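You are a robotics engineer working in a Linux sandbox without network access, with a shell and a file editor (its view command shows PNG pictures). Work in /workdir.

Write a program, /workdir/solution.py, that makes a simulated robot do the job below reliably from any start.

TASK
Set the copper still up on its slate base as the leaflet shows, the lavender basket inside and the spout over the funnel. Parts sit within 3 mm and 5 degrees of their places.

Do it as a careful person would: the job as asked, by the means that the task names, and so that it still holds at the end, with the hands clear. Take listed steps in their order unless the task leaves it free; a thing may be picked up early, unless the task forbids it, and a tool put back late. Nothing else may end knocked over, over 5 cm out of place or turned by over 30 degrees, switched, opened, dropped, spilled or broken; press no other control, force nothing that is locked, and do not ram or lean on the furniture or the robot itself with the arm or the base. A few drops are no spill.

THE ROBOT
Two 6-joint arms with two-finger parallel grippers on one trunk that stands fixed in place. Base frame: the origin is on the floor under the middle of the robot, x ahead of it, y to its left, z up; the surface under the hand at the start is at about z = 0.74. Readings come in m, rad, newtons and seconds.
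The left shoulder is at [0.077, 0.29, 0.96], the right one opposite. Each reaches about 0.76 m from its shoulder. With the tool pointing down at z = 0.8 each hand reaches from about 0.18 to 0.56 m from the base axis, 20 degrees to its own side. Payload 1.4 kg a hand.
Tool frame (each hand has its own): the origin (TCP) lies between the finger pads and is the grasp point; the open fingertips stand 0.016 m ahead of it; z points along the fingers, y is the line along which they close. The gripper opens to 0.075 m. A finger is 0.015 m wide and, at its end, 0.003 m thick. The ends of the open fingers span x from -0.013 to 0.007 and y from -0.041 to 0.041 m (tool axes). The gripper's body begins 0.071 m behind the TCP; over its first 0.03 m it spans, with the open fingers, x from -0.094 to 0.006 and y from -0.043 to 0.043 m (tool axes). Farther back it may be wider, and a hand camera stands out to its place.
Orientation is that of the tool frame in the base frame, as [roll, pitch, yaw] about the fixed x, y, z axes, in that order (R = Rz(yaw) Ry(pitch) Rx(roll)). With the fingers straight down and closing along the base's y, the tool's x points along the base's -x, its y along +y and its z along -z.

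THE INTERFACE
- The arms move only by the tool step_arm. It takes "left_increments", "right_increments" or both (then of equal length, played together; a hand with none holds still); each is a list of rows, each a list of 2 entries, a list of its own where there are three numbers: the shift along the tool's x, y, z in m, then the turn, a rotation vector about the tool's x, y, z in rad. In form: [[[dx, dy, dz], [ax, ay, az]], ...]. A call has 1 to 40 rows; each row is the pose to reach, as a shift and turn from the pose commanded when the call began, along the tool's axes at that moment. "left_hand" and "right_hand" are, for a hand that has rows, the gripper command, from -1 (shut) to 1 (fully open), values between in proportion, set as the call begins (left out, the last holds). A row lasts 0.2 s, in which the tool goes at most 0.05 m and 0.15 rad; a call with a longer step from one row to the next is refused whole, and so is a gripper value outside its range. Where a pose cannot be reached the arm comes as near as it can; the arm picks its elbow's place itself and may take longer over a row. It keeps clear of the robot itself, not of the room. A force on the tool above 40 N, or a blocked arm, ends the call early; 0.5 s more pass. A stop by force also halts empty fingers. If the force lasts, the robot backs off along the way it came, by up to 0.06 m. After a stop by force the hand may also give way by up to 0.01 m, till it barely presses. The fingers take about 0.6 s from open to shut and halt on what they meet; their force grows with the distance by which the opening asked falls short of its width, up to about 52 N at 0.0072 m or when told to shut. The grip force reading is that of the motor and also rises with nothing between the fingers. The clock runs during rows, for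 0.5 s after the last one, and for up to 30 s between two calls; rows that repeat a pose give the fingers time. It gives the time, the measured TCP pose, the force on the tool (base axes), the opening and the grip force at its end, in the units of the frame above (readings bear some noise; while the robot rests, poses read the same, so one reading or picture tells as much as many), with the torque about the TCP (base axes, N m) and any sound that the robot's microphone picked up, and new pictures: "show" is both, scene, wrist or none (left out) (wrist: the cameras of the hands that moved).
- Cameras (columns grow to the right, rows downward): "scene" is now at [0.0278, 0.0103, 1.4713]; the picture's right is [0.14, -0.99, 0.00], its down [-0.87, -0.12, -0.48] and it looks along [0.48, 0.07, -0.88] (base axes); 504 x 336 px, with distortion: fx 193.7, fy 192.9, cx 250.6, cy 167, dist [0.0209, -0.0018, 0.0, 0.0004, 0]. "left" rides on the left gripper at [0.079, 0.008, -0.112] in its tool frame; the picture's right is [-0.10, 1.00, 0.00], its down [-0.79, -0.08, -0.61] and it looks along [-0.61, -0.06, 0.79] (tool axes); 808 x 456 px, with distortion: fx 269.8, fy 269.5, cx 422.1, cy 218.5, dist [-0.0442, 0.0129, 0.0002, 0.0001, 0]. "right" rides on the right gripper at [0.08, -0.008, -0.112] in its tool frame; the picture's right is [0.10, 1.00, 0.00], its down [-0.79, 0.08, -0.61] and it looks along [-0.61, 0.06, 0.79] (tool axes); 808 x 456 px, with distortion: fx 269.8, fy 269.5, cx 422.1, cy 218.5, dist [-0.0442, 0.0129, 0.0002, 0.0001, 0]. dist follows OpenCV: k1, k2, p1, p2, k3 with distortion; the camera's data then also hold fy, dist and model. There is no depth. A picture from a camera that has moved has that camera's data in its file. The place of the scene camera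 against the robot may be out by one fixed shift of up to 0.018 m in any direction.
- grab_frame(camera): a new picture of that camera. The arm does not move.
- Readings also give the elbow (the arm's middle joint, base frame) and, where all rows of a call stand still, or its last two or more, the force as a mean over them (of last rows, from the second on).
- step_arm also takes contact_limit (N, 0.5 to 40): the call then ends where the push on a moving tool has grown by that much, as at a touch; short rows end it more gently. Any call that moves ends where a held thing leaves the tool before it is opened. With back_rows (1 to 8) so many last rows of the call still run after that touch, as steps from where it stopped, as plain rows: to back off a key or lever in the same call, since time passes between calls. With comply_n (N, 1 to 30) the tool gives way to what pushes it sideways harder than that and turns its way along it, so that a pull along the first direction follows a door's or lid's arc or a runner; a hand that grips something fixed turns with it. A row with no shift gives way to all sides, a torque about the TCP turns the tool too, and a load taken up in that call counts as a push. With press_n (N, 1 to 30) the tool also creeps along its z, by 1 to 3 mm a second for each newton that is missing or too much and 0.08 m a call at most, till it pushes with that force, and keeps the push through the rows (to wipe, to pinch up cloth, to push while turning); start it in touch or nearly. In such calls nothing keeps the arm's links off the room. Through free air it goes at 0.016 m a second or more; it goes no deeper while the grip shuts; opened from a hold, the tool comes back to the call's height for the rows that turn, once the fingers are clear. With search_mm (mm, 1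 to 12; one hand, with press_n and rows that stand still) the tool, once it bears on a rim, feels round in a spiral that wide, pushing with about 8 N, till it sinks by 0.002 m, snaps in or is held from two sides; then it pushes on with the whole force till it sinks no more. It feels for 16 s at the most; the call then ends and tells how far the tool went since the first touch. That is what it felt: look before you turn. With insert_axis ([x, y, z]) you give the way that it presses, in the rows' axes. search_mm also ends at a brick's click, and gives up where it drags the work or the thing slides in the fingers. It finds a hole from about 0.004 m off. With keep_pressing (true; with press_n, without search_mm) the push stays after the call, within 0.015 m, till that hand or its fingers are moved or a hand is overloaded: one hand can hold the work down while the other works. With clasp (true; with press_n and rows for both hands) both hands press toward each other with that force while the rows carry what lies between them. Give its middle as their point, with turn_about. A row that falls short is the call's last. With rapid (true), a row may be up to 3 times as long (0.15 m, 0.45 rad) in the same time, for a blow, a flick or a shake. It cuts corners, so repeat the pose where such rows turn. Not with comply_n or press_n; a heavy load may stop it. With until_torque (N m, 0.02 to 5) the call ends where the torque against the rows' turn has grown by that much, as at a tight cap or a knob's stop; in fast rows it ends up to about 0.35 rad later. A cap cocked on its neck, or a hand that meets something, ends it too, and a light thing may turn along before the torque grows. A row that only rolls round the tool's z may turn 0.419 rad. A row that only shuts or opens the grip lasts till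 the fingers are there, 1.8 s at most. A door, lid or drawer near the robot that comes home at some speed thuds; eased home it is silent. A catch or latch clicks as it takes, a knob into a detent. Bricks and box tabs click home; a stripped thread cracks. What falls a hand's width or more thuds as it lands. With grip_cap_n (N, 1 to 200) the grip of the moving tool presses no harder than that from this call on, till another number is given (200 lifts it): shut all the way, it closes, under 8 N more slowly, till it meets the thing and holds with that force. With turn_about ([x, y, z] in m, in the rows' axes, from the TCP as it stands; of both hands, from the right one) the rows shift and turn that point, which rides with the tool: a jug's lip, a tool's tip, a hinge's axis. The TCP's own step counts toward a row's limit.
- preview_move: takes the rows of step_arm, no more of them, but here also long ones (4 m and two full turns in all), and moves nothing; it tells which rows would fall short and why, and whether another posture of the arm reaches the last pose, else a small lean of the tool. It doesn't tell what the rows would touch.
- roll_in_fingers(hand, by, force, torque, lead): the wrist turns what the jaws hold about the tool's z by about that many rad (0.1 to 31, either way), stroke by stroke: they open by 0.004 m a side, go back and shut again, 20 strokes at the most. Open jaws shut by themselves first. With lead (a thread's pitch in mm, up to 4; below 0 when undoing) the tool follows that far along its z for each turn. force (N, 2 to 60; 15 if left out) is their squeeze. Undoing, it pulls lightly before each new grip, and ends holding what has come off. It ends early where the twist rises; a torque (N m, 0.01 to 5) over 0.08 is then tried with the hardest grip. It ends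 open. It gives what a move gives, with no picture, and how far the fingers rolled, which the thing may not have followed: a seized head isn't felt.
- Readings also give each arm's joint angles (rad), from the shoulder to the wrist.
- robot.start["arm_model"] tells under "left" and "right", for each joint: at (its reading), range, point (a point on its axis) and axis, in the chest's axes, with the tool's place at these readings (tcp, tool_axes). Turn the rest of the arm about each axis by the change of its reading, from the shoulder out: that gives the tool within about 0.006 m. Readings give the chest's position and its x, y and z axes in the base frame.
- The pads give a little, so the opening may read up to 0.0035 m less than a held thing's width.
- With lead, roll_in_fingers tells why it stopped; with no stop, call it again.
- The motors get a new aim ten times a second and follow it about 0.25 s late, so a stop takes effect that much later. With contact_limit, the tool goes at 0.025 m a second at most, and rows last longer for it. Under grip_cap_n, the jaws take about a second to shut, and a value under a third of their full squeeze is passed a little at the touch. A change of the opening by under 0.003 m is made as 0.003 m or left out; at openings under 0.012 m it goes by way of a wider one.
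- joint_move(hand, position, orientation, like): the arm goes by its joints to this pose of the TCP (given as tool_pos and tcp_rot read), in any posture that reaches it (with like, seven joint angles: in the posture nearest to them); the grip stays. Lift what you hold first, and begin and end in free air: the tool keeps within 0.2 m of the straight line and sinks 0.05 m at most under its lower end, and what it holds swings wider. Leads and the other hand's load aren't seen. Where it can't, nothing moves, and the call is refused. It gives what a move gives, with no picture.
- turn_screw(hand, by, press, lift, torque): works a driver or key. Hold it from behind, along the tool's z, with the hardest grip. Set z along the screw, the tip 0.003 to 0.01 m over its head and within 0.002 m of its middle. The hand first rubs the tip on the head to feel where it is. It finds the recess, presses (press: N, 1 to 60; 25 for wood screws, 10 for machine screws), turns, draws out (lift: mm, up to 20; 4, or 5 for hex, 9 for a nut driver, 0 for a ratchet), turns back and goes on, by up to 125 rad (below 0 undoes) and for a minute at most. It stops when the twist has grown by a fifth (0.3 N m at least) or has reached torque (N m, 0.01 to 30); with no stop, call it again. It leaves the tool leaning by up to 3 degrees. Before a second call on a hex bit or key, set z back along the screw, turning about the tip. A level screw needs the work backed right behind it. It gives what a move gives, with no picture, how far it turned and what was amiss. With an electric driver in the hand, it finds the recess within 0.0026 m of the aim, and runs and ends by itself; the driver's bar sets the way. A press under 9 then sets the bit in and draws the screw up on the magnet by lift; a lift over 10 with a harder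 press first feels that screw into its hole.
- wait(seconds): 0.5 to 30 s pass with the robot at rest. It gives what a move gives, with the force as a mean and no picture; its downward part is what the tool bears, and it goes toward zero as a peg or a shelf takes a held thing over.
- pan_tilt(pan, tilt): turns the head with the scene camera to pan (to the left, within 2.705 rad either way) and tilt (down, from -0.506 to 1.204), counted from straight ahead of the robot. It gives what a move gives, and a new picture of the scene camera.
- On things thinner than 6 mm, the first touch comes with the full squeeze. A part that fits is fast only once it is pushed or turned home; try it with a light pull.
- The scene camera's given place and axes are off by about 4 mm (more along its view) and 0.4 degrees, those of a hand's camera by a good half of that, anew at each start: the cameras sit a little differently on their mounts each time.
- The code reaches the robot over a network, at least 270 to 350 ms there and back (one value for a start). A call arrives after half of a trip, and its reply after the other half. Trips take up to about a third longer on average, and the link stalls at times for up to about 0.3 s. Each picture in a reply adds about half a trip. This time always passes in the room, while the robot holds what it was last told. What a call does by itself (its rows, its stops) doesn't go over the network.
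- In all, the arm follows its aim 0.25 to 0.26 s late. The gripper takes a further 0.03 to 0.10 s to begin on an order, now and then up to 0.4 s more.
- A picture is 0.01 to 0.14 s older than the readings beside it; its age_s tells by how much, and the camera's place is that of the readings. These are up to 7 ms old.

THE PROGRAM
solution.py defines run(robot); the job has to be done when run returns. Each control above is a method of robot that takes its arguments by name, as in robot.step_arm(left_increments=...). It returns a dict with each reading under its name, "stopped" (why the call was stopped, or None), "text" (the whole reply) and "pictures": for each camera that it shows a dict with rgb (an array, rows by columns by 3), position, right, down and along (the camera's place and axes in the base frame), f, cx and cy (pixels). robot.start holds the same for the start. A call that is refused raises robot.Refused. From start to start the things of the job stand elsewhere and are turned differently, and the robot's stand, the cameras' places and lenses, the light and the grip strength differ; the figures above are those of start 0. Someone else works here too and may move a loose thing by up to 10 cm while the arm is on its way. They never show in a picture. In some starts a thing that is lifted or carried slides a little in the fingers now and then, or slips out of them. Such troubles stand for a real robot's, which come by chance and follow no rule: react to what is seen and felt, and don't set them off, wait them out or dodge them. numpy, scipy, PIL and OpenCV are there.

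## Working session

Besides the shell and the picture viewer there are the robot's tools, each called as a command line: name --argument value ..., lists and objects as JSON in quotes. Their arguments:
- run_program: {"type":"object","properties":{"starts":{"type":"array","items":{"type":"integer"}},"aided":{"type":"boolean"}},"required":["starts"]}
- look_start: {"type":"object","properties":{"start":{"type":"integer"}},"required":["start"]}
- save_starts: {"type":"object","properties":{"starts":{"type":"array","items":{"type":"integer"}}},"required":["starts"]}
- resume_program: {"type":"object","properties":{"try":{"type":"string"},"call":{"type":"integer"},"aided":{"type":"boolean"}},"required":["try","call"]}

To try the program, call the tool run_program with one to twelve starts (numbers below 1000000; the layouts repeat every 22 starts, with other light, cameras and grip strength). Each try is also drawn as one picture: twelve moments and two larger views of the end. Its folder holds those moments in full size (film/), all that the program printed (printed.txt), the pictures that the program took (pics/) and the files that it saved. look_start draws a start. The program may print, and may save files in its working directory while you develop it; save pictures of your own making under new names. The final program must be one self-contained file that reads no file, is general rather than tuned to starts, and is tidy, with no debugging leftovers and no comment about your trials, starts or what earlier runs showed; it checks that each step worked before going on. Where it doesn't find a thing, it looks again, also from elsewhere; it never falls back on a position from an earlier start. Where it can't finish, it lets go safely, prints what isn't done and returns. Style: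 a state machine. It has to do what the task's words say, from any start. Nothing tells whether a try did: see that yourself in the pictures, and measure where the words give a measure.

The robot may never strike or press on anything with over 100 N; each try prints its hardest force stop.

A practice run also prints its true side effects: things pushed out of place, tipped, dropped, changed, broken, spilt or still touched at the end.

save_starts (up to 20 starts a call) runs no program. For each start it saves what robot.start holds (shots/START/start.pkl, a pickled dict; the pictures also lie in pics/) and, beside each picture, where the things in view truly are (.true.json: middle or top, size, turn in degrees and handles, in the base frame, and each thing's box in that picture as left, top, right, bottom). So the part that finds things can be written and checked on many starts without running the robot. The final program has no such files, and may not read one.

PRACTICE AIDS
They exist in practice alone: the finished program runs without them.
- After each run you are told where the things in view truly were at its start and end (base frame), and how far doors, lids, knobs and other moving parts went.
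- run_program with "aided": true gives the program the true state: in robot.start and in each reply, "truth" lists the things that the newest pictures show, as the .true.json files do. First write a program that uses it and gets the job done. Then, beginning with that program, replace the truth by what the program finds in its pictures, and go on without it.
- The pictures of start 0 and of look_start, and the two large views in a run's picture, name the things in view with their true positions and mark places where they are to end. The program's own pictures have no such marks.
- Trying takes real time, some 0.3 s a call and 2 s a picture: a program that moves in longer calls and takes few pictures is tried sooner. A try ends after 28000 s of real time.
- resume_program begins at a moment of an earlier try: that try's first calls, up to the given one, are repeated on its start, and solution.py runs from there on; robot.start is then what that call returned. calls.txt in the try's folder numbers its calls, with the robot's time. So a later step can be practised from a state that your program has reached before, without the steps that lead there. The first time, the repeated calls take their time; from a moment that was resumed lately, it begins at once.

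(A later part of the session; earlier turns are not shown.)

```bash
cd /workdir && cat src/00_head.py src/30_shapes.py src/70_motion.py
```

```text
"""Sets up the copper still on its slate base, in the order of the leaflet.

The hand cameras fit known outlines of the parts; the same fit calibrates the soft arms.
A state machine then takes each part through look, plan, pick, carry, seat and check.
"""
import collections
import contextlib
import functools
import itertools

import cv2
import numpy as np
from scipy import linalg, ndimage, sparse
from scipy.spatial import cKDTree
from scipy.spatial.distance import cdist
from scipy.spatial.transform import Rotation

MM = 0.001
DEG = np.pi / 180
TABLE_Z = 0.74
DECK_FRONT, DECK_TOP = 0.1566, 0.855
HANDS = ("left", "right")
X, Y, Z = np.eye(3)


# ---------------------------------------------------------------- poses

def turn(vector):
    return cv2.Rodrigues(np.asarray(vector, float))[0]


def turn_vector(R):
    return Rotation.from_matrix(R).as_rotvec()


def rot(axis, angle):
    """Turns about the x, y or z axis (0, 1, 2), one for each angle."""
    i, j = (axis + 1) % 3, (axis + 2) % 3
    R = np.zeros(np.shape(angle) + (3, 3))
    R[..., axis, axis] = 1
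    R[..., i, i] = R[..., j, j] = np.cos(angle)
    R[..., j, i] = np.sin(angle)
    R[..., i, j] = -R[..., j, i]
    return R


rot_x, rot_y, rot_z = (functools.partial(rot, axis) for axis in range(3))


def pose(R=np.eye(3), p=(0, 0, 0)):
    M = np.zeros(np.broadcast_shapes(R.shape[:-2], np.shape(p)[:-1]) + (4, 4))
    M[..., :3, :3], M[..., :3, 3], M[..., 3, 3] = R, p, 1
    return M


def shift(x=0.0, y=0.0, z=0.0):
    return pose(p=(x, y, z))


def inverse(M):
    back = np.swapaxes(M[..., :3, :3], -1, -2)
    return pose(back, -(back @ M[..., :3, 3:])[..., 0])


def apply(M, points):
    """Points carried by one pose, or one set of points (k, 3) carried by each of many poses."""
    if M.ndim > 2:
        return points @ np.swapaxes(M[..., :3, :3], -1, -2) + M[..., None, :3, 3]
    return np.asarray(points) @ M[:3, :3].T + M[:3, 3]


def offset(A, B):
    """The shift and the turn vector, in the room's axes, that take the pose A to the pose B."""
    return np.r_[B[:3, 3] - A[:3, 3], turn_vector(B[:3, :3] @ A[:3, :3].T)]


def nudged(M, by):
    return pose(turn(by[3:]) @ M[:3, :3], M[:3, 3] + by[:3])


def unit(v):
    return v / (np.linalg.norm(v, axis=-1, keepdims=True) + 1e-12)


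def angle_between(a, b):
    return np.arccos(np.clip(unit(a) @ unit(b), -1, 1))


def wrap(a):
    return (a + np.pi) % (2 * np.pi) - np.pi


def heading(v):
    return np.arctan2(v[1], v[0])


def pointing_down(yaw=0.0, pitch=0.0, roll=0.0):
    """Tool axes with the fingers down, then leant by pitch towards the bearing yaw."""
    return rot_z(yaw) @ rot_y(np.pi - pitch) @ rot_z(roll)


# ---------------------------------------------------------------- shapes (mm)

FINGER_SECTIONS = (
    (-60, (6.1, 1.1), (8.8, 21.7), (-88.3, 25.7), -79.8), (-50, (5.6, 1.4), (9, 20.1), (-72.8, 23.7), -61.1),
    (-40, (5.4, 1.6), (8.7, 16.5), (-56.3, 18.8), -44.5), (-30, (5.4, 1.3), (8.7, 12.3), (-43.7, 14.9), -36.5),
    (-20, (5.6, 0.8), (8.5, 8.3), (-34.7, 10.5), -30.2), (-10, (5.8, 0.3), (8, 5.6), (-26.1, 6.9), -24.2),
    (0, (6.1, 0.1), (7.9, 4.1), (-17.3, 5.1), -17.7), (8, (6.1, -0.1), (7.7, 2.8), (-9.6, 3.7), -10.9),
    (14.8, (5.8, -0.1), (6.8, 2.1), (-3.4, 2.5), -4.5))
FINGERS = {side: Mesh(loft([[(x, side * y, z) for x, y in (a, b, c, (d, 0))][::side]
                            for z, a, b, c, d in FINGER_SECTIONS], "iron")) for side in (1, -1)}
PALM = Mesh(box((-94, -44, -100), (10, 44, -60), "iron"))


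def fingers_at(gap):
    return [(mesh, shift(y=side * gap / 2)) for side, mesh in FINGERS.items()]


def stand(radius, height):
    inner = radius - 4.1
    legs = [box((inner + 0.8, -8, 12), (radius - 0.7, 8, height - 12.5), "iron", pose(rot_z(k * 90 * DEG)))
            for k in range(4)]
    return Mesh(lathe((inner, 0, "iron"), (radius, 0), (radius, 12.5), (inner, 12.5), (inner, 0)),
                lathe((inner, height - 13, "iron"), (radius, height - 13), (radius, height), (inner + 1.1, height),
                      (inner, height - 1.5), (inner, height - 13)), *legs)


def ring(x, inner, outer):
    return lathe((inner, 18, "brass"), (outer, 18), (outer - 1.3, 26), (inner + 1.1, 26), (inner, 18), at=shift(x * MM))


def slab(length, width):
    corners = np.array([(-1, -1), (1, -1), (1, 1), (-1, 1)])
    return loft([[(*xy, z) for xy in corners * (length / 2 - bevel, width / 2 - bevel)]
                 for bevel, z in ((2, 0), (0, 2), (0, 16.6), (1.4, 18))], "slate")


def drilled(x):
    return lathe((0, 19, "hole"), (7, 19), (7, 20.1), (0, 20.1), sides=16, at=shift(x * MM))


WIDE_RING, MIDDLE_RING, SMALL_RING = -92.5, 47.5, 119.6
PEG = ((0, -13, "brass"), (3, -13), (5, -9), (5, 0), (10.4, 0), (10.4, 5))
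HOLES = (2.5, 62.5, 132.5)
MESHES = {
    "base": Mesh(slab(315.4, 130.1),
                 ring(WIDE_RING, 26.9, 44.4), ring(MIDDLE_RING, 25.6, 34.4), ring(SMALL_RING, 23.8, 28.6)),
    "burner": Mesh(lathe((0, 0, "brass"), (24, 0), (24.9, 1.3), (24.9, 21.5), (20.5, 27.4), (7, 30.1), (7, 38),
                         (3.1, 38, "white"), (3.1, 44), (0, 44))),
    "wide stand": stand(50.2, 60),
    "boiler": Mesh(lathe((0, 0, "copper"), (44, 0), (44, 8), (50.9, 8), (53.7, 15.6), (55, 29.4), (52.3, 43),
                         (44.5, 54.5), (34.6, 60), (34.6, 62), (28.8, 62), (28.8, 77), (25.6, 77, "inside"),
                         (25.6, 20), (0, 20))),
    "basket": Mesh(lathe((0, 0, "steel"), (22.5, 0), (23.7, 2), (23.7, 33.7), (28, 33.7), (28, 35.8),
                         (23.4, 35.8, "lavender"), (3.9, 40, "brass"), (3.9, 44.7), (6.9, 44.7), (6.9, 56.5),
                         (5, 59), (0, 59))),
    "dome": Mesh(lathe((0, 40, "inside"), (31, 30), (31, 0, "copper"), (34, 0), (34, 16.7), (39.5, 23), (41.9, 32.6),
                       (39.2, 42.6), (27.9, 53), (11.5, 63.3), (11.5, 83), (8.6, 83, "inside"), (6.7, 77), (6.7, 60),
                       (0, 60))),
    "flask": Mesh(lathe((0, 0, "glass"), (22, 0), (22, 8.6, "navy"), (22, 25.4, "glass"), (22, 30.7), (11.5, 43.2),
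                        (11.5, 55), (7.9, 55, "inside"), (7.9, 35), (0, 35))),
    "funnel": Mesh(lathe((3.7, 0, "white"), (5, 0), (6, 13), (20.1, 25.2), (20.1, 30.8, "navy"), (20.3, 34),
                         (18.3, 34, "white"), (18.3, 25.2), (3.7, 14.9, "inside"), (3.7, 0))),
    "tall stand": stand(40.2, 90),
    "pot": Mesh(lathe((0, 0, "copper"), (34, 0), (34, 8), (41, 8), (41, 65.8), (37.8, 65.8, "inside"),
                      (37.8, 15), (0, 15)),
                lathe((0, 50, "brass"), (11.5, 50), (11.5, 90), (8.6, 90, "inside"), (6.7, 84), (6.7, 70), (0, 70)),
                bent_tube((40, 23.5), (72.3, 18.5), (72.3, 6), 5, 3, "brass", 12)),
    "pipe": Mesh(lathe(*PEG, (9.5, 5), (9.5, 40), (6.3, 40, "inside"), (4.7, 36), (4.7, 20), (0, 20), sides=32),
                 bent_tube((7, 25), (140, 5.9), (140, -23), 13, 6, "copper"),
                 lathe(*PEG, (0, 5), sides=32, at=shift(140 * MM, 0, -25 * MM))),
    "thermometer": Mesh(lathe((0, 0, "steel"), (1.5, 0), (3.4, 4), (3.4, 14, "cork"), (9.2, 14), (9.2, 26),
                              (5.9, 26, "white"), (5.9, 59), (3.8, 62), (0, 62), sides=24)),
    "block": Mesh(box((-162.5, -24, 0), (162.5, 24, 20), "oak"), box((-157.5, -20, 20), (-117.5, 20, 45), "oak"),
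                  *map(drilled, HOLES)),
}
MASS = {"burner": 0.07, "wide stand": 0.19, "boiler": 0.33, "basket": 0.07, "dome": 0.12, "flask": 0.045, "funnel": 0.02,
        "tall stand": 0.19, "pot": 0.26, "pipe": 0.1, "thermometer": 0.02}
# ---------------------------------------------------------------- moving an arm

class Trouble(Exception):
    """A step did not go as planned."""


class Arm:
    """Drives one arm by true tool poses, and makes up for the lag of its soft joints."""

    LONGEST_STEP, LOADED_STEP, WIDEST_TURN, MOST_ROWS = 0.04, 0.024, 0.12, 40
    FRICTION = np.array([1.7, 5.6, 3.2, 2.6, 2.2, 3.0]) * 1e-3  # rad by which each joint trails its motion
    GIVE = np.array([12.5, 12.5, 12.5, 55, 50, 50]) * 1e-3  # rad per N m
    REVERSAL, MOST_BIAS = 0.006, np.repeat([8 * MM, 0.03], 3)

    def __init__(self, robot, room, hand):
        self.robot, self.room, self.world, self.hand = robot, room, room.world, hand
        self.calibration = self.world.arms[hand]
        self.command = tool_pose(robot.start, hand)
        self.drag, self.bias = np.zeros((2, 6))
        self.read(robot.start)

    def read(self, reply):
        self.q = solve_joints(self.hand, tool_pose(reply, self.hand))[0]
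        self.gap = reply[self.hand + "_finger_gap"]
        self.picture = reply["pictures"].get(self.hand)
        self.refresh()

    def refresh(self):
        thing = self.held()
        self.calibration.payload = () if thing is None else ((6, MASS[thing.name], apply(thing.pose, thing.mesh.mass_centre)),)
        self.tool = self.calibration.frames(self.q, self.calibration.play)[-1]
        self.world.tools[self.hand] = self.tool
        self.room.set_arm(self.hand, self.tool, self.gap, self.load())

    def held(self):
        return next((thing for thing in self.world.things.values() if thing.holder == self.hand), None)

    def load(self):
        thing = self.held()
        if thing is None:
            return None
        return np.column_stack([apply(thing.pose, thing.mesh.spheres[:, :3]), thing.mesh.spheres[:, 3]])

    def view(self):
        return View(self.calibration, self.picture, self.q, self.gap)

    def send(self, poses, picture=False, gap=None):
        """Plays commanded poses, one to a row."""
        options = {} if gap is None else {self.hand + "_hand": float(np.clip(2 * gap / FULL_GAP - 1, -1, 1))}
        for first in range(0, len(poses), self.MOST_ROWS):
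            part = poses[first:first + self.MOST_ROWS]
            rows = [[M[:3, 3].tolist(), turn_vector(M[:3, :3]).tolist()] for M in inverse(self.command) @ part]
            if picture and first + len(part) == len(poses):
                options["show"] = "wrist"
            try:
                reply = self.robot.step_arm(**{self.hand + "_increments": rows}, **options)
            except self.robot.Refused as refusal:
                raise Trouble(f"a move was refused: {refusal}") from None
            self.read(reply)
            halt = reply["stopped"] or next((reply[key] for key in reply if "out of reach" in key), None)
            self.command = tool_pose(reply, self.hand) if halt else part[-1]
            if halt:
                self.drag, self.bias = np.zeros((2, 6))
                raise Trouble(f"the {self.hand} arm was halted: {halt}")

    def play(self, joints, steps, rest, **options):
        """Goes through commanded joint angles, at most a step's length in each row, and rests there."""
        joints = np.vstack([solve_joints(self.hand, self.command)[0], np.clip(joints, JOINT_LOW + 0.01, JOINT_HIGH - 0.01)])
        fine = np.arange(4 * len(joints) - 3) / 4
        joints, steps = interpolate(fine, np.arange(len(joints)), joints), np.repeat(steps * np.ones(len(joints) - 1), 4)
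        poses = forward(self.hand, joints)
        moves = inverse(poses[:-1]) @ poses[1:]
        rows = np.maximum(np.linalg.norm(moves[:, :3, 3], axis=1) / steps,
                          np.linalg.norm(turn_vector(moves[:, :3, :3]), axis=1) / self.WIDEST_TURN)
        clock = np.r_[0, np.cumsum(rows + 1e-9)]
        ticks = np.r_[np.linspace(0, clock[-1], int(clock[-1]) + 2)[1:], [clock[-1]] * rest]
        self.send(forward(self.hand, interpolate(ticks, clock, joints)), **options)

    def follow(self, tools, steps, rest=1, free=True, **options):
        """Goes through true tool poses. The commands lead by the expected lag; a free move improves its estimate."""
        last, commands = self.q, []
        for q in map(self.calibration.joints_for, tools):
            self.drag += (np.sign(q - last) - self.drag) * (1 - np.exp(-np.abs(q - last) / self.REVERSAL))
            self.bias *= np.exp(-np.abs(q - last).max() / 0.3)
            sag = self.GIVE * weight_torques(link_frames(self.hand, q), self.calibration.payload)
            commands.append(nudged(forward(self.hand, q + self.FRICTION * self.drag - sag), self.bias))
            last = q
        self.play(solve_joints(self.hand, np.array(commands))[0], steps, rest, **options)
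        if free:
            miss = offset(forward(self.hand, self.q), forward(self.hand, last))
            self.bias = np.clip(self.bias + 0.6 * miss, -self.MOST_BIAS, self.MOST_BIAS)

    def line(self, goal, step=10 * MM, start=None, **options):
        """Goes straight to a tool pose; by way of a start, if one is given."""
        first = self.tool if start is None else start
        way = offset(first, goal)
        shares = np.linspace(0, 1, int(np.linalg.norm(way[:3]) / 0.01) + 2)[start is None:]
        self.follow([nudged(first, share * way) for share in shares], step, **options)

    def miss(self, goal, point=np.zeros(3)):
        """How far a point of the tool frame is from where it would be at a pose."""
        return apply(self.tool, point) - apply(goal, point)

    def error(self, goal, point=np.zeros(3)):
        """One length for the miss of a point, whose height counts half, and for the turn."""
        swing = np.linalg.norm(offset(self.tool, goal)[3:])
        return max(np.linalg.norm(self.miss(goal, point) * (1, 1, 0.5)), 0.05 * swing)

    def home_in(self, goal, tolerance, point, tries):
        """Corrects till a point of the tool frame is near enough to its place."""
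        for _ in range(tries):
            if self.error(goal, point) > tolerance:
                self.line(goal)

    def travel(self, goal, gap=None, skip=(), picture=False):
        """Goes to a tool pose on a path that is clear of all known things."""
        path = self.room.path(self.hand, self.tool, goal, max(self.gap, gap or 0), self.load(), skip)
        if path is None:
            raise Trouble(f"the {self.hand} arm finds no free way")
        tools, clearance = path
        longest = self.LONGEST_STEP if self.held() is None else self.LOADED_STEP
        steps = np.clip(0.9 * ndimage.minimum_filter1d(clearance, 3), 12 * MM, longest)
        self.follow(tools[1:], steps[1:], rest=2, gap=gap, picture=picture)

    def swing(self, goal, picture=False):
        """Goes by the joints to a pose of the readings, high above the table."""
        self.play([solve_joints(self.hand, goal)[0]], self.LONGEST_STEP, 2, picture=picture)

    def stay(self, **options):
        self.send(self.command[None], **options)

    def grip(self, gap):
        self.stay(gap=gap)

    def relax(self):
        """Takes the command back to where the arm is, so that it presses on nothing."""
        self.play([self.q], self.LONGEST_STEP, 0)
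        self.drag, self.bias = np.zeros((2, 6))

    def parked(self):
        return self.error(PARK[self.hand]) < 0.02

    def park(self):
        if not self.parked():
            self.travel(PARK[self.hand])


def interpolate(at, places, rows):
    return np.column_stack([np.interp(at, places, column) for column in np.transpose(rows)])
```

```bash
cd /workdir && cat src/40_vision.py
```

```text
# ---------------------------------------------------------------- pictures and the fit of outlines

BEARINGS = 8
PLANES = np.float32([[1 / 3, 1.2, 0], [1 / 3, -1.2, 1.2], [1 / 3, 0, -1.2]])  # from red, green and blue
TONE_PLANES = np.float32([[1 / 3, 1, 0], [1 / 3, -1, -1], [1 / 3, 0, 1]])


def tool_pose(reply, hand):
    R = Rotation.from_euler("xyz", reply[hand + "_tcp_rot"]).as_matrix()
    return pose(R, reply[hand + "_tool_pos"])


def sample(image, uv, method=cv2.INTER_LINEAR):
    """The image's values at pixel places (..., 2)."""
    flat = np.asarray(uv, np.float32).reshape(-1, 2)
    padded = np.vstack([flat, np.zeros((-len(flat) % 1024 + 1024, 2), np.float32)]).reshape(-1, 1024, 2)
    values = cv2.remap(image, padded, None, method, borderMode=cv2.BORDER_REPLICATE)
    return values.reshape((-1,) + image.shape[2:])[:len(flat)].reshape(uv.shape[:-1] + image.shape[2:])


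class View:
    """One picture of a hand camera, with the arm's state when it was taken."""

    def __init__(self, calibration, picture, q, gap):
        self.calibration, self.hand, self.q, self.gap = calibration, calibration.hand, q, gap
        self.rgb = picture["rgb"]
        self.focal = np.array([picture["f"], picture.get("fy", picture["f"])])
        self.middle = np.array([picture["cx"], picture["cy"]])
        self.distortion = picture.get("dist", np.zeros(5))
        self.play = np.zeros(6)
        self.update()
        self.clear = self.clear_of_gripper()
        self.distances = self.edge_distances()
        self.soft, self.table_tones = cv2.GaussianBlur(self.rgb, (0, 0), 0.6), np.float32(0)
        self.table_tones = self.tones_of_table()

    def update(self):
        self.frames = self.calibration.frames(self.q, self.play)
        self.tool = self.frames[-1]
        self.camera = self.tool @ self.calibration.mount()
        self.eye = self.camera[:3, 3]

    def project(self, points):
        """Pixel places of points of the room, and whether they fall into the picture."""
        local = (points - self.eye) @ self.camera[:3, :3]
        xy = np.clip(local[..., :2] / np.maximum(local[..., 2:], 1e-3), -2.2, 2.2)
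        k1, k2, p1, p2, k3 = self.distortion
        x, y = xy[..., 0], xy[..., 1]
        r2 = x * x + y * y
        radial = 1 + r2 * (k1 + r2 * (k2 + r2 * k3))
        u = (x * radial + 2 * p1 * x * y + p2 * (r2 + 2 * x * x)) * self.focal[0] + self.middle[0]
        v = (y * radial + p1 * (r2 + 2 * y * y) + 2 * p2 * x * y) * self.focal[1] + self.middle[1]
        rows, columns = self.rgb.shape[:2]
        inside = (local[..., 2] > 0.02) & (u > 3) & (u < columns - 4) & (v > 3) & (v < rows - 4)
        return np.stack([u, v], -1), inside

    def clear_of_gripper(self):
        """A mask of the pixels that the hand's own body and fingers leave free."""
        mask = np.ones(self.rgb.shape[:2], np.uint8)
        for mesh, M in [(PALM, np.eye(4))] + fingers_at(self.gap):
            for quad in self.project(apply(self.tool @ M, mesh.quads))[0]:
                cv2.fillConvexPoly(mask, quad.round().astype(np.int32), 0)
        return cv2.erode(mask, np.ones((7, 7), np.uint8))

    def tones(self, uv):
        """Brightness, redness and blueness at pixel places as logarithms, with the table top's own at zero."""
        return np.log(sample(self.soft, uv) + np.float32(8)) @ TONE_PLANES - self.table_tones

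    def tones_of_table(self):
        uv, seen = self.sees(np.mgrid[0.18:0.62:0.008, -0.25:0.55:0.008, TABLE_Z:1].reshape(3, -1).T)
        table = self.tones(uv[seen] if seen.sum() > 100 else np.argwhere(self.clear.T)[::50])
        low, high = np.percentile(table[:, 0], (45, 90))
        return np.median(table[(table[:, 0] >= low) & (table[:, 0] <= high)], 0)

    def edge_distances(self):
        """One picture below the other for each bearing: quarter pixels to the nearest edge of that bearing."""
        smooth = cv2.GaussianBlur(self.rgb @ PLANES, (0, 0), 0.8)
        du, dv = (cv2.Sobel(smooth, cv2.CV_32F, k, 1 - k) / 8 for k in (1, 0))
        uu, vv, uv = (du * du).sum(2), (dv * dv).sum(2), (du * dv).sum(2)
        bearing = np.arctan2(2 * uv, uu - vv) / 2
        strength = 1000 * np.sqrt(uu + vv) / (smooth[..., 0] + 30)
        edges = cv2.Canny(*((strength * f(bearing)).astype(np.int16) for f in (np.cos, np.sin)), 30, 55, L2gradient=True)
        edges = (edges > 0) & (self.clear > 0)
        steps = bearing / np.pi * BEARINGS
        others = [~edges | (np.abs((steps - k + BEARINGS / 2) % BEARINGS - BEARINGS / 2) > 0.9) for k in range(BEARINGS)]
        distances = [cv2.distanceTransform(mask.astype(np.uint8), cv2.DIST_L2, 3) for mask in others]
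        return np.minimum(4 * np.vstack(distances), 255).astype(np.uint8)

    def distance_to_edge(self, uv, normal):
        rows = self.rgb.shape[0]
        bearing = np.round(np.arctan2(normal[:, 1], normal[:, 0]) / np.pi * BEARINGS) % BEARINGS
        places = np.stack([uv[..., 0], np.clip(uv[..., 1], 0, rows - 1) + np.float32(rows * bearing)], -1)
        return sample(self.distances, places, cv2.INTER_NEAREST) / np.float32(4)

    def sees(self, points):
        uv, inside = self.project(points)
        return uv, inside & (sample(self.clear, uv, cv2.INTER_NEAREST) > 0)

    def edges_across(self, uv, normal, reach):
        """The strongest edges on short lines across an outline: their offsets (px) and contrasts."""
        steps = np.arange(-reach - 1, reach + 1.25, 0.5)
        tangent = normal[:, ::-1] * (1, -1)
        lines = uv[:, None] + steps[:, None] * normal[:, None]
        profile = sum(sample(self.rgb, lines + k * tangent[:, None], cv2.INTER_CUBIC) @ PLANES for k in (-1, 0, 1)) / 3
        slope = np.linalg.norm(profile[:, 3:] - profile[:, :-3], axis=2)
        a, b, c = slope[:, :-2], slope[:, 1:-1], slope[:, 2:]
        peak = (b > a) & (b >= c)
        offset = steps[1:-4] + 0.75 + peak * 0.25 * (a - c) / np.minimum(a - 2 * b + c, -1e-6)
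        contrast = peak * b / ((profile[:, 4:-1, 0] + profile[:, 1:-4, 0]) / 2 + 30)
        best = np.argsort(-contrast, axis=1)[:, :4]
        return np.take_along_axis(offset, best, 1), np.take_along_axis(contrast, best, 1)


def behind_deck(eyes, points):
    """Whether the robot's own deck hides points from eyes above it."""
    ahead, down = DECK_FRONT + 8 * MM - eyes[..., 0], eyes[..., 2] - DECK_TOP
    return (ahead > 0) & (down * (points - eyes)[..., 0] < ahead * (eyes - points)[..., 2])


def in_sight(eye, points, obstacles):
    """Which points are behind none of some meshes at their poses."""
    seen, points = ~behind_deck(eye, points), points + 2 * MM * unit(eye - points)
    for mesh, M in obstacles:
        back = inverse(M)
        seen[seen] = mesh.cast(apply(back, eye), apply(back, points[seen]))[0] > 1
    return seen


class Outline:
    """What a view should show of a mesh at a pose."""

    def __init__(self, view, mesh, M, others=(), spacing=3.0, masked=True):
        points, normal, rim, face = mesh.outline(apply(inverse(M), view.eye), spacing / view.focal[0])
        points, normal = apply(M, points), normal @ M[:3, :3].T
        uv, seen = view.sees(points) if masked else view.project(points)
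        seen[seen] = in_sight(view.eye, points[seen], others)
        self.points, self.uv, self.rim, self.stuff = points[seen], uv[seen], rim[seen], mesh.stuff[face[seen]]
        normal, self.round = normal[seen], mesh.round[face[seen]]
        along = unit(np.cross(self.points - view.eye, normal))
        self.normal = unit(view.project(self.points + 1e-4 * along)[0] - self.uv)[:, ::-1] * (1, -1)
        gain = ((view.project(self.points + 1e-4 * normal)[0] - self.uv) * self.normal).sum(1) / 1e-4
        self.normal *= np.sign(gain)[:, None]
        pull = normal * np.abs(gain)[:, None]
        facet_moment = self.round * (np.cross(self.points - M[:3, 3], pull) @ M[:3, 2])
        self.wrench = np.hstack([pull, np.cross(self.points, pull) - np.outer(facet_moment, M[:3, 2])])

    def __len__(self):
        return len(self.uv)

    def only(self, chosen):
        for field in ("points", "uv", "rim", "round", "stuff", "normal", "wrench"):
            setattr(self, field, getattr(self, field)[chosen])
        return self

    def flow(self, view):
        """How the pixels move with each part of a twist."""
        ways = [np.broadcast_to(axis, self.points.shape) for axis in (X, Y, Z)]
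        ways += [np.cross(axis, self.points) for axis in (X, Y, Z)]
        return np.stack([(view.project(self.points + 1e-4 * way)[0] - self.uv) / 1e-4 for way in ways], -1)

    def match(self, view, reach):
        """For each point, the offset of the likeliest edge and a weight for it."""
        offset, contrast = view.edges_across(self.uv, self.normal, reach)
        merit = np.clip(contrast - 0.04, 0, 0.25) ** 1.5 * np.exp(-0.5 * (2.5 * offset / reach) ** 2)
        best = merit.argmax(1)[:, None]
        offset, merit = np.take_along_axis(offset, best, 1)[:, 0], np.take_along_axis(merit, best, 1)[:, 0]
        return offset, merit / (merit + 0.008) / (1 + (3 * offset / reach) ** 2) * np.where(self.rim, 1, 0.6)


def finger_outlines(view):
    fingers = [(mesh, view.tool @ M) for mesh, M in fingers_at(view.gap)]
    outlines = [Outline(view, *finger, [other], masked=False) for finger, other in zip(fingers, fingers[::-1])]
    return [o.only(o.rim & (apply(inverse(view.tool), o.points)[:, 2] > -44 * MM)) for o in outlines]


def twists_about(point, R=np.eye(3)):
    """Columns: shifts along, and turns about, the axes R set at a point."""
    return np.block([[R, np.cross(point, R.T).T], [np.zeros((3, 3)), R]])


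class Thing:
    """A thing's pose is in the room's frame, or in the tool frame of the hand that holds it."""

    def __init__(self, name, mesh, slot):
        self.name, self.mesh, self.slot = name, mesh, slice(slot, slot + 6)
        self.pose, self.holder = None, None

    def centre(self):
        return apply(self.pose, self.mesh.centre)


class World:
    """All that is estimated, with one covariance: both arms' calibrations, the things' poses and some views' play."""

    EDGE_NOISE = 0.5
    FREE_POINTS = 30
    DRIFT = 0.08 * MM

    def __init__(self):
        size = len(Calibration.SPREAD)
        self.arms = {hand: Calibration(hand) for hand in HANDS}
        self.arm_slot = {hand: slice(k * size, (k + 1) * size) for k, hand in enumerate(HANDS)}
        self.things = {name: Thing(name, mesh, 2 * size + 6 * k) for k, (name, mesh) in enumerate(MESHES.items())}
        self.first_covariance = np.diag(np.r_[Calibration.SPREAD, Calibration.SPREAD, np.ones(6 * len(MESHES))] ** 2)
        seats = np.r_[16:22, size + 16:size + 22]
        self.first_covariance[np.ix_(seats, seats)] += np.tile(np.diag(Calibration.TRUNK_SPREAD ** 2), (2, 2))
        self.covariance = self.first_covariance.copy()
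        self.tools, self.views = {}, []

    def play_slot(self, view):
        first = len(self.first_covariance) + 6 * self.views.index(view)
        return slice(first, first + 6)

    def admit(self, view, earlier=()):
        """Makes a new view's play one of the unknowns, and drops that of all others but some earlier ones."""
        kept = [each for each in self.views if each in earlier]
        index = np.r_[(slice(len(self.first_covariance)), *map(self.play_slot, kept))]
        self.covariance = linalg.block_diag(self.covariance[np.ix_(index, index)], np.diag(Calibration.PLAY ** 2))
        self.views = kept + [view]
        return view

    def put(self, name, M, spread, holder=None, about=(0, 0, 0)):
        """Sets a thing's pose afresh. The spread is of shifts, and of turns about a point of its mesh."""
        thing = self.things[name]
        thing.pose, thing.holder = M.copy(), holder
        self.covariance[thing.slot, :] = self.covariance[:, thing.slot] = 0
        ways = twists_about(M[:3, :3] @ about) * spread
        self.covariance[thing.slot, thing.slot] = ways @ ways.T

    def age(self):
        """Lets all estimates grow a little less sure."""
        for slot in self.arm_slot.values():
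            self.covariance[slot, slot] += np.diag(np.square(0.015 * Calibration.SPREAD))
        self.jolt(self.things, self.DRIFT)

    def jolt(self, names, spread):
        """Allows for things having been pushed a little along the table."""
        for name in names:
            slot = self.things[name].slot
            self.covariance[slot, slot] += np.diag(np.square(spread * np.array([1, 1, 0.3, 2, 2, 6])))

    def known(self):
        return [name for name, thing in self.things.items() if thing.pose is not None]

    def in_room(self, thing, view=None):
        if thing.holder is None:
            return thing.pose
        return (view.tool if view is not None and view.hand == thing.holder else self.tools[thing.holder]) @ thing.pose

    def obstacles(self, view=None, but=None):
        return [(thing.mesh, self.in_room(thing, view)) for thing in self.things.values()
                if thing.pose is not None and thing.name != but]

    def outline(self, view, name, M=None, spacing=3.0):
        thing = self.things[name]
        return Outline(view, thing.mesh, self.in_room(thing, view) if M is None else M, self.obstacles(view, name), spacing)

    def snapshot(self):
        return ({hand: arm.values.copy() for hand, arm in self.arms.items()}, self.covariance.copy(),
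                {name: (None if t.pose is None else t.pose.copy(), t.holder) for name, t in self.things.items()},
                {view: view.play.copy() for view in self.views})

    def restore(self, snapshot):
        values, covariance, poses, plays = snapshot
        self.covariance, self.views = covariance.copy(), list(plays)
        for hand in HANDS:
            self.arms[hand].values = values[hand].copy()
        for name, (M, holder) in poses.items():
            self.things[name].pose, self.things[name].holder = None if M is None else M.copy(), holder
        for view, play in plays.items():
            view.play[:] = play
            view.update()

    def motions(self, view):
        """How the tool and the camera of a view move with each unknown."""
        slot, twists = self.arm_slot[view.hand].start, joint_twists(view.frames)
        tool = np.zeros((6, len(self.covariance)))
        tool[:, slot:slot + 6], tool[:, self.play_slot(view)] = twists + view.calibration.seat_twists(), twists
        tool[:, slot + 6:slot + 10] = (twists * view.calibration.torques(view.frames))[:, 1:5]
        tool[:, slot + 16:slot + 22] = twists_about(Calibration.CHEST)
        camera = tool.copy()
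        camera[:, slot + 10:slot + 16] = twists_about(view.eye, view.camera[:3, :3])
        return tool, camera

    def search(self, views, names):
        """A coarse step for all estimates: tries many within their spread and keeps the best on the edges."""
        count = len(self.covariance)
        root, seen = np.linalg.cholesky(self.covariance), []
        for view in views:
            tool, camera = self.motions(view)
            for outline, motion in filter(None, (self.relative_motion(view, n, tool, camera, 3) for n in names)):
                if len(outline) >= 8:
                    seen.append((view, outline, motion @ root))
        if not seen:
            return np.zeros(count)
        total = sum(len(outline) for _, outline, _ in seen)
        seen = [(view, outline.only(slice(None, None, total // 400 + 1)), motion) for view, outline, motion in seen]
        flows = [outline.flow(view) @ motion for view, outline, motion in seen]
        stacked = np.concatenate(flows).reshape(-1, count)
        power, ways = np.linalg.eigh(stacked.T @ stacked / (len(stacked) / 2))
        ways, pixels = ways[:, power > 0.3], np.sqrt(power[power > 0.3])
        if not len(pixels):
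            return np.zeros(count)
        flows = [np.float32(flow @ ways).reshape(-1, len(pixels)).T for flow in flows]
        random = np.random.default_rng(0)
        tries = random.normal(0, 1.3, (int(np.clip(20 * np.prod(np.maximum(pixels / 2, 1)), 300, 4000)), len(pixels)))
        blur = max(2.0, pixels.max() / 3)
        while True:
            score = -0.004 * (tries ** 2).sum(1)
            for (view, outline, _), flow in zip(seen, flows):
                uv = np.float32(outline.uv) + (np.float32(tries) @ flow).reshape(len(tries), -1, 2)
                near = 1 / (1 + (view.distance_to_edge(uv, outline.normal) / blur) ** 2)
                score += near @ np.where(outline.rim, 1, 0.6) / (len(stacked) / 2)
            best = tries[np.argsort(-score)[:max(5, len(tries) // 40)]]
            if blur < 1.2:
                return root @ ways @ best[0]
            blur *= 0.75
            tries = np.vstack([best, np.repeat(best, 24, 0)])
            tries[len(best):] += random.normal(0, 1, tries[len(best):].shape) * np.minimum(0.7, 0.8 * blur / pixels)

    def fit(self, views, names, reaches=(4, 3, 2, 1.5), fingers=False, search=False, moved=0.0):
        """Moves all estimates so that the named things' outlines lie on edges in the views.

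        They may begin by having moved away from the middle of their spread.
        """
        prior, moved = np.linalg.inv(self.covariance), moved + np.zeros(len(self.covariance))
        if search:
            moved += self.advance(self.search(views, names))
        for reach in reaches:
            normal, pull = prior.copy(), -prior @ moved
            for view in views:
                tool, camera = self.motions(view)
                seen = [self.relative_motion(view, name, tool, camera, reach) for name in names]
                if fingers:
                    seen += [(outline, tool - camera) for outline in finger_outlines(view)]
                for outline, motion in filter(None, seen):
                    if len(outline) < 8:
                        continue
                    offset, weight = outline.match(view, reach)
                    weight *= min(1, self.FREE_POINTS / (weight.sum() + 1e-9)) / max(self.EDGE_NOISE, reach / 6) ** 2
                    weighted = outline.wrench.T * weight
                    normal += motion.T @ (weighted @ outline.wrench) @ motion
                    pull += motion.T @ (weighted @ offset)
            moved += self.advance(np.linalg.solve(normal, pull))
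        self.covariance = np.linalg.inv(normal)

    def relative_motion(self, view, name, tool, camera, reach):
        """A thing's outline in a view, and how it moves against the camera with each unknown."""
        thing = self.things[name]
        if thing.pose is None or thing.holder not in (None, view.hand):
            return None
        M = self.in_room(thing, view)
        if not view.project(apply(M, thing.mesh.corners[::7]))[1].any():
            return None
        if thing.holder is None:
            motion = -camera
            motion[:, thing.slot] = twists_about(M[:3, 3])
        else:
            motion = tool - camera
            motion[:, thing.slot] = twists_about(M[:3, 3], view.tool[:3, :3])
        return self.outline(view, name, M, max(2.5, reach)), motion

    def advance(self, step):
        for hand in HANDS:
            self.arms[hand].values += step[self.arm_slot[hand]]
        for thing in self.things.values():
            if thing.pose is not None:
                thing.pose = nudged(thing.pose, step[thing.slot])
        for view in self.views:
            view.play += step[self.play_slot(view)]
            view.update()
        return step

    def support(self, views, name, M=None):
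        """The share of a thing's visible rim that lies on an edge, and how many rim points are visible."""
        good = total = 0
        for view in views:
            outline = self.outline(view, name, M)
            if len(outline):
                offset, contrast = view.edges_across(outline.uv, outline.normal, 2)
                good += (((np.abs(offset) < 1.0) & (contrast > 0.07)).any(1) & outline.rim).sum()
                total += outline.rim.sum()
        return good / max(total, 1), total
```

```bash
cd /workdir && cat src/50_find.py
```

```text
# ---------------------------------------------------------------- finding things

TONES = {  # brightness, redness and blueness against the table: their means and spreads
    "copper": ((-0.7, 0.46, -0.32), (0.7, 0.15, 0.27)), "brass": ((-0.65, 0.19, -0.6), (0.7, 0.11, 0.24)),
    "iron": ((-1.4, 0, 0.1), (0.42, 0.12, 0.17)), "slate": ((-0.52, -0.1, 0.16), (0.28, 0.055, 0.075)),
    "glass": ((-0.42, -0.29, 0.42), (0.35, 0.14, 0.15)), "lavender": ((-0.5, 0.13, 0.66), (0.4, 0.09, 0.18)),
    "white": ((-0.25, -0.03, 0.14), (0.6, 0.06, 0.065)), "navy": ((-0.6, -0.07, 0.3), (0.5, 0.09, 0.12)),
    "oak": ((-0.3, 0.13, -0.17), (0.45, 0.055, 0.075)), "paper": ((-0.5, -0.1, 0.2), (0.5, 0.08, 0.09)),
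    "table": ((-0.15, 0.01, 0.0), (0.45, 0.05, 0.055))}
TONED_LIKE = {"steel": "white", "cork": "oak"}
FIXTURES = ("base", "block")
ROUND = ("burner", "boiler", "basket", "dome", "flask", "funnel", "thermometer")
NEARLY_ROUND = ("wide stand", "tall stand", "pot")
LARGE = ("block", "boiler", "pot", "dome", "wide stand", "tall stand", "burner", "basket", "flask")
SMALL = ("pipe", "thermometer", "funnel")
LONG = ("block", "pipe", "thermometer")
TABLE_AREA = ((0.1, -0.58), (0.88, 0.74))


def likeness(tones, stuff):
    mean, spread = np.float32(TONES[TONED_LIKE.get(stuff, stuff)])
    return np.exp(-0.5 * np.square((tones - mean) / spread) @ np.ones(3, np.float32))


def lying(mesh, R, height=TABLE_Z):
    """The mesh turned by R, its centre over the origin and its lowest point at a height."""
    return pose(R, (*-(R @ mesh.centre)[:2], height - (mesh.corners @ R[2]).min()))


@functools.cache
def resting_rolls(name):
    """The rolls about its x axis at which a thing can rest on the table, the likeliest first."""
    if name in FIXTURES:
        return [0.0]
    if name == "pipe":
        return [91 * DEG, -91 * DEG]
    mesh, rolls = MESHES[name], np.arange(181 if name == "funnel" else 150) * DEG
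    height = -((mesh.corners - mesh.mass_centre)[:, 1:] @ (np.sin(rolls), np.cos(rolls))).min(0)
    stable = rolls[(height == ndimage.minimum_filter1d(height, 11)) & (rolls != 149 * DEG)]
    stable = list(stable) + [-roll for roll in stable if name == "pot" and roll > 0]
    return sorted(stable, key=abs)[name == "thermometer":]


def likely_rolls(name):
    """The resting rolls, and those of the pipe when it leans on something."""
    return resting_rolls(name) + [roll * DEG for roll in (0, 60, -60, 30, -30) if name == "pipe"]


def levelled(name, M):
    """The same pose; a round part that leans is spun so that its x axis is level."""
    if name in ROUND and np.hypot(*M[2, :2]) > 0.05:
        return M @ pose(rot_z(heading(M[2, :2]) - np.pi / 2))
    return M


class Volume:
    """For each stuff and each point of a grid over the table: the share of the views that show it there."""

    CELL, LEVEL, LEVELS = 4 * MM, 9 * MM, 11
    LOW_CLUTTER = 0.085

    def __init__(self, views=(), obstacles=()):
        (x0, y0), (x1, y1) = TABLE_AREA
        self.origin = np.array([x0, y0, TABLE_Z + 3 * MM])
        self.shape = (self.LEVELS, int((x1 - x0) / self.CELL), int((y1 - y0) / self.CELL))
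        level, row, column = np.indices(self.shape).reshape(3, -1)
        self.points = np.float32(self.origin + np.column_stack([row * self.CELL, column * self.CELL, level * self.LEVEL]))
        self.coarse = np.ravel_multi_index((level - level % 2, row - row % 2, column - column % 2), self.shape)
        self.places = self.points[:self.shape[1] * self.shape[2], :2]
        self.sums = {stuff: np.zeros(self.shape, np.float32) for stuff in TONES}
        self.total = np.full(self.shape, 0.3, np.float32)
        self.on_table, self.barred = np.ones(self.shape[1:], bool), np.zeros(self.shape[1:], bool)
        for view in views:
            self.add(view, obstacles)

    def add(self, view, obstacles):
        uv, seen = map(np.concatenate, zip(*map(view.sees, np.array_split(self.points, 24))))
        tested = seen & (self.coarse == np.arange(len(seen)))
        tested[tested] = ~in_sight(view.eye, self.points[tested], obstacles)
        seen = np.flatnonzero(seen & ~tested[self.coarse])
        weight = np.minimum(0.3 ** 2 / np.square(self.points[seen] - np.float32(view.eye)).sum(1), 1)
        tones = view.tones(uv[seen])
        self.total.ravel()[seen] += weight
        for stuff, sums in self.sums.items():
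            sums.ravel()[seen] += weight * likeness(tones, stuff)

    def share(self, stuff):
        return self.sums[stuff] / self.total

    def table_edges(self):
        """The x of the table's near edge and the y of its right edge."""
        bare, (xs, ys) = self.share("table")[0], self.places.T.reshape((2,) + self.shape[1:])
        xs, ys = xs[:, 0], ys[0]
        near = xs[np.argmax(np.percentile(bare[:, (ys > -0.15) & (ys < 0.5)], 70, axis=1) > 0.5)]
        along = np.percentile(bare[(xs > near + 0.01) & (xs < near + 0.45)], 80, axis=0)
        step = ndimage.gaussian_filter1d(along, 1.5, order=1) * (ndimage.minimum_filter1d(along, 9) < 0.55)
        beyond = np.maximum.accumulate(ndimage.uniform_filter1d(along, 7)) < 0.65
        return near, ys[np.argmax(step * ndimage.maximum_filter1d(beyond, 9))]

    def keep_to_table(self, near, right):
        self.on_table = (self.places > (near - 15 * MM, right - 15 * MM)).all(1).reshape(self.shape[1:])

    def footprint(self, mesh, M, margin=8 * MM):
        near = np.flatnonzero(np.linalg.norm(self.places - apply(M, mesh.centre)[:2], axis=1) < mesh.radius)
        free = np.ones(self.shape[1:], bool)
        free.ravel()[near] = np.isnan(mesh.tops(M, self.places[near])[0])
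        return (ndimage.distance_transform_edt(free) * self.CELL <= margin) & ~free.all()

    def large_things(self, world):
        """The cells under large things other than the known ones."""
        covered = (self.share("table")[0] < 0.25) & self.on_table
        for thing in world.things.values():
            if thing.pose is not None:
                covered &= ~self.footprint(thing.mesh, thing.pose, (20 if thing.name in SMALL else 8) * MM)
        return ndimage.binary_opening(covered, np.ones((15, 15)))

    def clutter(self, covered):
        """The heights of large things that are no parts: sheets at the back lean away, the rest are low."""
        labels, rows = ndimage.label(covered)[0], np.arange(self.shape[1])[:, None]
        behind = covered & np.isin(labels, labels[-12:])
        front = ndimage.median_filter(np.where(behind.any(0), behind.argmax(0), len(rows)), 45)
        paper = (self.share("paper")[0] * ((rows >= front) & (rows < front + 15))).sum(0) / 15
        front = np.where(ndimage.grey_closing(paper, 25) > 0.2, front, len(rows))
        depth = np.maximum(rows + 1 - ndimage.minimum_filter1d(front, 3), 0) * self.CELL
        return np.maximum(np.minimum(1.9 * depth, 0.28), self.LOW_CLUTTER * (covered & ~behind))

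    def probes(self, mesh, M):
        """Points in a thing's faces and on the table beside it, each with a stuff to look for and a weight."""
        random = np.random.default_rng(0)
        shown = mesh.area * np.clip(mesh.normal @ M[2, :3] + 0.8, 0, 1)
        face = random.choice(len(shown), 1500, p=shown / shown.sum())
        mix = random.dirichlet(np.ones(4) / 2, len(face))
        points = apply(M, np.einsum("nk,nkd->nd", mix, mesh.quads[face]) - 1.5 * MM * mesh.normal[face])
        stuff = np.array([TONED_LIKE.get(s, s) for s in mesh.stuff[face]])
        usable = (points[:, 2] < self.origin[2] + self.LEVELS * self.LEVEL) & np.isin(stuff, list(TONES))
        kinds, counts = np.unique(stuff[usable], return_counts=True)
        bearing = random.uniform(0, 2 * np.pi, len(points))
        beside = (points[:, :2] + 16 * MM * np.column_stack([np.cos(bearing), np.sin(bearing)]))[usable]
        beside = beside[np.isnan(mesh.tops(M, beside)[0]) & (cKDTree(points[:, :2]).query(beside)[0] > 7 * MM)]
        probes = []
        for kind, weight in zip(kinds, counts ** 0.7 / (counts ** 0.7).sum()):
            inner = points[usable & (stuff == kind)][:int(80 * weight) + 3]
            outer = random.permutation(beside)[:int(40 * weight) + 3]
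            for sought, within, without in ((kind, 1.0, -0.6), ("table", -0.5, 0.4)):
                probes += [(p[:2], p[2], sought, within * weight / len(inner)) for p in inner]
                probes += [(p, TABLE_Z, sought, without * weight / len(outer)) for p in outer]
        return probes

    def peaks(self, mesh, M, yaws, count):
        """The places where a thing, resting as M and turned to one of the yaws, best matches the colours."""
        probes = self.probes(mesh, M)
        pad = int(max(np.linalg.norm(probe[0]) for probe in probes) / self.CELL) + 2
        shares = {stuff: np.where(self.barred, np.float32(0.5 * (stuff == "table")), self.share(stuff))
                  for stuff in {probe[2] for probe in probes}}
        padded = {stuff: np.pad(share, ((0, 0), (pad, pad), (pad, pad)), "edge") for stuff, share in shares.items()}
        scores = np.repeat(np.float32((self.on_table & ~self.barred) - 1.0)[None], len(yaws), 0)
        for score, yaw in zip(scores, yaws):
            R = rot_z(yaw)[:2, :2] / self.CELL
            for xy, z, stuff, weight in probes:
                i, j = np.round(R @ xy).astype(int) + pad
                level = min(max(round((z - self.origin[2]) / self.LEVEL), 0), self.LEVELS - 1)
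                score += np.float32(weight) * padded[stuff][level, i:i + self.shape[1], j:j + self.shape[2]]
        found = []
        for _ in range(count):
            k, i, j = np.unravel_index(scores.argmax(), scores.shape)
            found.append((scores[k, i, j], pose(rot_z(yaws[k]), (*self.origin[:2] + (i * self.CELL, j * self.CELL), 0)) @ M))
            scores[np.abs(wrap(yaws - yaws[k])) < 35 * DEG, max(i - 4, 0):i + 5, max(j - 4, 0):j + 5] = -1
        return found


def candidates(volume, name, rolls, heights=(TABLE_Z,)):
    """Likely poses of a thing: the best of each way of resting first, then the others."""
    mesh, found = MESHES[name], []
    for roll, height in itertools.product(rolls, heights):
        standing = abs(np.sin(roll)) < 0.01
        span = 1 if standing and name in ROUND + ("pot",) else 90 if standing and "stand" in name else 360
        yaws = np.arange(0, span, 6 if mesh.radius > 0.08 else 15) * DEG
        peaks = volume.peaks(mesh, lying(mesh, rot_x(roll), height), yaws, 6)
        found += [(score - 0.04 * rank, M) for rank, (score, M) in enumerate(peaks)]
    yield from [M for _, M in sorted(found, key=lambda entry: -entry[0])][:16]


def racked(world, name):
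    """The poses in which a small part may stand in the holes of the oak block."""
    block = world.things["block"].pose
    if block is None or name not in SMALL:
        return []
    if name == "pipe":
        return [block @ shift(HOLES[0] * MM - 0.14, 0, 0.045)]
    return [block @ shift(x * MM, 0, 0.006) for x in HOLES]


def askew(name, seat):
    """The poses of a part on its seat: straight, and caught on the rim to each side."""
    tilt = min(np.arctan2(SEATS[name].depth, MESHES[name].radius), 25 * DEG)
    lean = shift(z=SEATS[name].depth / 2) @ pose(rot_y(tilt))
    return [seat] + [seat @ pose(rot_z(yaw)) @ lean @ pose(rot_z(-yaw)) for yaw in np.arange(6) * np.pi / 3]


def best_views(world, views, name, M, count):
    """The views that show most of a thing, and from nearest by."""
    corners, obstacles = MESHES[name].corners, world.obstacles(but=name)
    points, worth = apply(M, corners[::len(corners) // 40 + 1]), []
    for view in views:
        seen = in_sight(view.eye, points[view.sees(points)[1]], obstacles).sum() / len(points)
        worth.append(seen ** 2 / np.linalg.norm(view.eye - points.mean(0)))
    return [views[k] for k in np.argsort(worth)[::-1][:count] if worth[k] > 0.1]


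def colour_match(world, views, name):
    """How well the pixels just within a thing's rim have the tones of its stuffs."""
    values = []
    for view in views:
        outline = world.outline(view, name)
        tones = view.tones(outline.uv - 1.7 * outline.normal)
        for stuff in set(outline.stuff) & (set(TONES) | set(TONED_LIKE)):
            values += list(likeness(tones[outline.rim & (outline.stuff == stuff)], stuff))
    return np.mean(values) if values else 0.0


def best_spin(world, views, name, spins):
    """Of some turns of a nearly round thing about its axis, the one that puts its legs or its spout on edges."""
    thing, merits = world.things[name], np.zeros(len(spins))
    for k, view in itertools.product(range(len(spins)), views):
        outline = world.outline(view, name, world.in_room(thing, view) @ pose(rot_z(spins[k])))
        if len(outline.only(~outline.round)):
            tones = view.tones(outline.uv - 1.5 * outline.normal)
            merits[k] += (1 / (1 + (view.distance_to_edge(outline.uv, outline.normal) / 1.5) ** 2) - 0.4).sum()
            merits[k] += (likeness(tones, outline.stuff[0]) - 0.2).sum()
    return spins[merits.argmax()] if merits.max() > 3 else 0.0


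def settle(world, name, slack=3 * MM, topple=4 * DEG):
    """Sets a thing down at its fitted pose, firmly if it rests on the table in one of its usual ways."""
    mesh, M = MESHES[name], levelled(name, world.things[name].pose)
    low = apply(M, mesh.corners)[:, 2].min() - TABLE_Z
    for roll in resting_rolls(name):
        if name in FIXTURES or (angle_between(M[2, :3], rot_x(roll)[2]) < topple and abs(low) < 3 * MM):
            M = shift(*apply(M, mesh.centre)[:2]) @ lying(mesh, rot_z(heading(M[:3, 0])) @ rot_x(roll))
            tip = (0.1 if abs(np.sin(roll)) < 0.01 else 0.7) * DEG
            return world.put(name, M, [slack, slack, 0.3 * MM, tip, tip, 10 * DEG], about=mesh.centre)
    world.put(name, M, [slack] * 3 + [10 * DEG] * 3, about=mesh.centre)


def end_for_end(name, M):
    """The pose of a long thing that covers the same place the other way round."""
    axis, point = ((0.142, 0, 0.99), np.array([73, 0, 15.5]) * MM) if name == "pipe" else (M[2, :3], MESHES[name].centre)
    return M @ shift(*point) @ pose(turn(np.pi * unit(np.array(axis)))) @ shift(*-point)


def locate(world, views, name, poses):
    """Tries poses for a thing against the views, and keeps the best one if it is good enough."""
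    def attempt(M):
        chosen = best_views(world, views, name, M, 5)
        if not chosen:
            return 0.0, M
        world.put(name, M, spread, about=mesh.centre)
        world.fit(chosen, [name], (3, 2), search=True)
        share, count = world.support(chosen, name)
        result = share * min(1, count / 40) + 0.5 * colour_match(world, chosen, name), world.things[name].pose
        world.restore(before)
        return result

    mesh, before, best = MESHES[name], world.snapshot(), (0.0, np.eye(4))
    spread = [5 * MM, 5 * MM, 0.3 * MM, 0.1 * DEG, 0.1 * DEG, 4 * DEG] if name in FIXTURES else \
        [3.5 * MM, 3.5 * MM, 3 * MM, 6 * DEG, 6 * DEG, (4 if mesh.radius > 0.08 else 12) * DEG]
    for tried, M in enumerate(poses):
        best = max(best, attempt(M), key=lambda entry: entry[0])
        if best[0] > 1.0 and tried >= 2 or best[0] > 1.15:
            break
    for _ in range(2):
        if 0.5 < best[0] < 1.15:
            others = [best[1], end_for_end(name, best[1])][:1 + (name in LONG)]
            best = max(best, *map(attempt, others), key=lambda entry: entry[0])
    if best[0] < (0.72 if name in FIXTURES else 0.8):
        return False
    world.things[name].pose, world.things[name].holder = best[1], None
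    chosen = best_views(world, views, name, best[1], 8)
    if name in NEARLY_ROUND:
        spin = best_spin(world, chosen[:6], name, np.arange(0, 360 if name == "pot" else 90, 3) * DEG)
        world.things[name].pose = best[1] @ pose(rot_z(spin))
    settle(world, name)
    world.fit(chosen, [name], (3, 2, 1.5))
    return True


def locate_base(world, views):
    """Finds the base in pictures of arms that are not yet calibrated, and calibrates them on it."""
    before, best = world.snapshot(), (0.0, None)
    for M in candidates(Volume(views), "base", [0.0]):
        for M in (M, M @ pose(rot_z(np.pi))):
            world.put("base", M, [10 * MM, 10 * MM, 0.3 * MM, 0.1 * DEG, 0.1 * DEG, 3.5 * DEG])
            chosen = best_views(world, views, "base", M, 4)
            merit = sum(align(world, view, ["base"], 0.7) for view in chosen) / 4
            if merit > best[0]:
                best = merit, world.snapshot(), chosen
            world.restore(before)
        if best[0] > 0.8:
            break
    if best[0] < 0.4:
        return False
    world.restore(best[1])
    left = [view for view in best_views(world, views, "base", world.things["base"].pose, len(views)) if view not in best[2]]
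    for _ in range(2):
        left = [view for view in left if not align(world, view, ["base"], 0.7)]
    return True


def fit_afresh(world, views):
    """One fit of both arms and all known things to all views, free of the order in which they were found."""
    names = world.known()
    world.covariance = linalg.block_diag(world.first_covariance, *(np.diag(Calibration.PLAY ** 2) for _ in world.views))
    for name in names:
        settle(world, name, 0.2)
    moved = [arm.values - arm.USUAL for arm in world.arms.values()] + [np.zeros(6 * len(MESHES))] + [v.play for v in world.views]
    world.fit(views, names, (3, 2, 2, 1.5), fingers=True, moved=np.concatenate(moved))


def align(world, view, names, least):
    """Fits one view to known things. Gives the share of their rims on edges, or 0 and no change below the least."""
    before = world.snapshot()
    world.fit([view], names, search=True)
    shares, counts = np.transpose([world.support([view], name) for name in names])
    share = shares @ counts / max(counts.sum(), 40)
    if share < least:
        world.restore(before)
    return share if share >= least else 0.0


def misfits(world, view, name):
    share, count = world.support([view], name)
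    return count >= 30 and share < 0.5


def gone(world, view, name):
    """Whether a good part of a thing should show, and does not even by its colour."""
    return world.support([view], name)[1] >= 50 and colour_match(world, [view], name) < 0.4


def refit(world, views, name):
    """Fits one thing by itself, with ever more slack while it fits poorly. Tells whether it was found."""
    thing, before = world.things[name], world.snapshot()
    best, looseness = (-1.0,), np.repeat([2.2 * MM, 4 * DEG], 3)
    if thing.holder is None and apply(thing.pose, thing.mesh.corners)[:, 2].min() < TABLE_Z + 3 * MM:
        looseness[2:5] /= 10
    for slack in (0, 1, 2.5):
        world.restore(before)
        if slack:
            world.put(name, thing.pose, slack * looseness, thing.holder, thing.mesh.centre)
        world.fit(views, [name], search=True)
        if name in NEARLY_ROUND:
            spin = best_spin(world, views, name, np.arange(-30, 31, 1.5) * DEG)
            if abs(spin) > 2 * DEG:
                spread = [0.7 * MM] * 3 + [0.7 * DEG, 0.7 * DEG, 2 * DEG]
                world.put(name, thing.pose @ pose(rot_z(spin)), spread, thing.holder, thing.mesh.centre)
                world.fit(views, [name], (2, 1.5))
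        share, count = world.support(views, name)
        if count < 30 and not slack:
            return True
        merit = share * min(1, count / 30) - 0.14 * (slack > 0)
        if merit > best[0]:
            best = merit, world.snapshot()
        if best[0] > 0.75:
            break
    found = best[0] > 0.48
    world.restore(best[1] if found else before)
    return found
```

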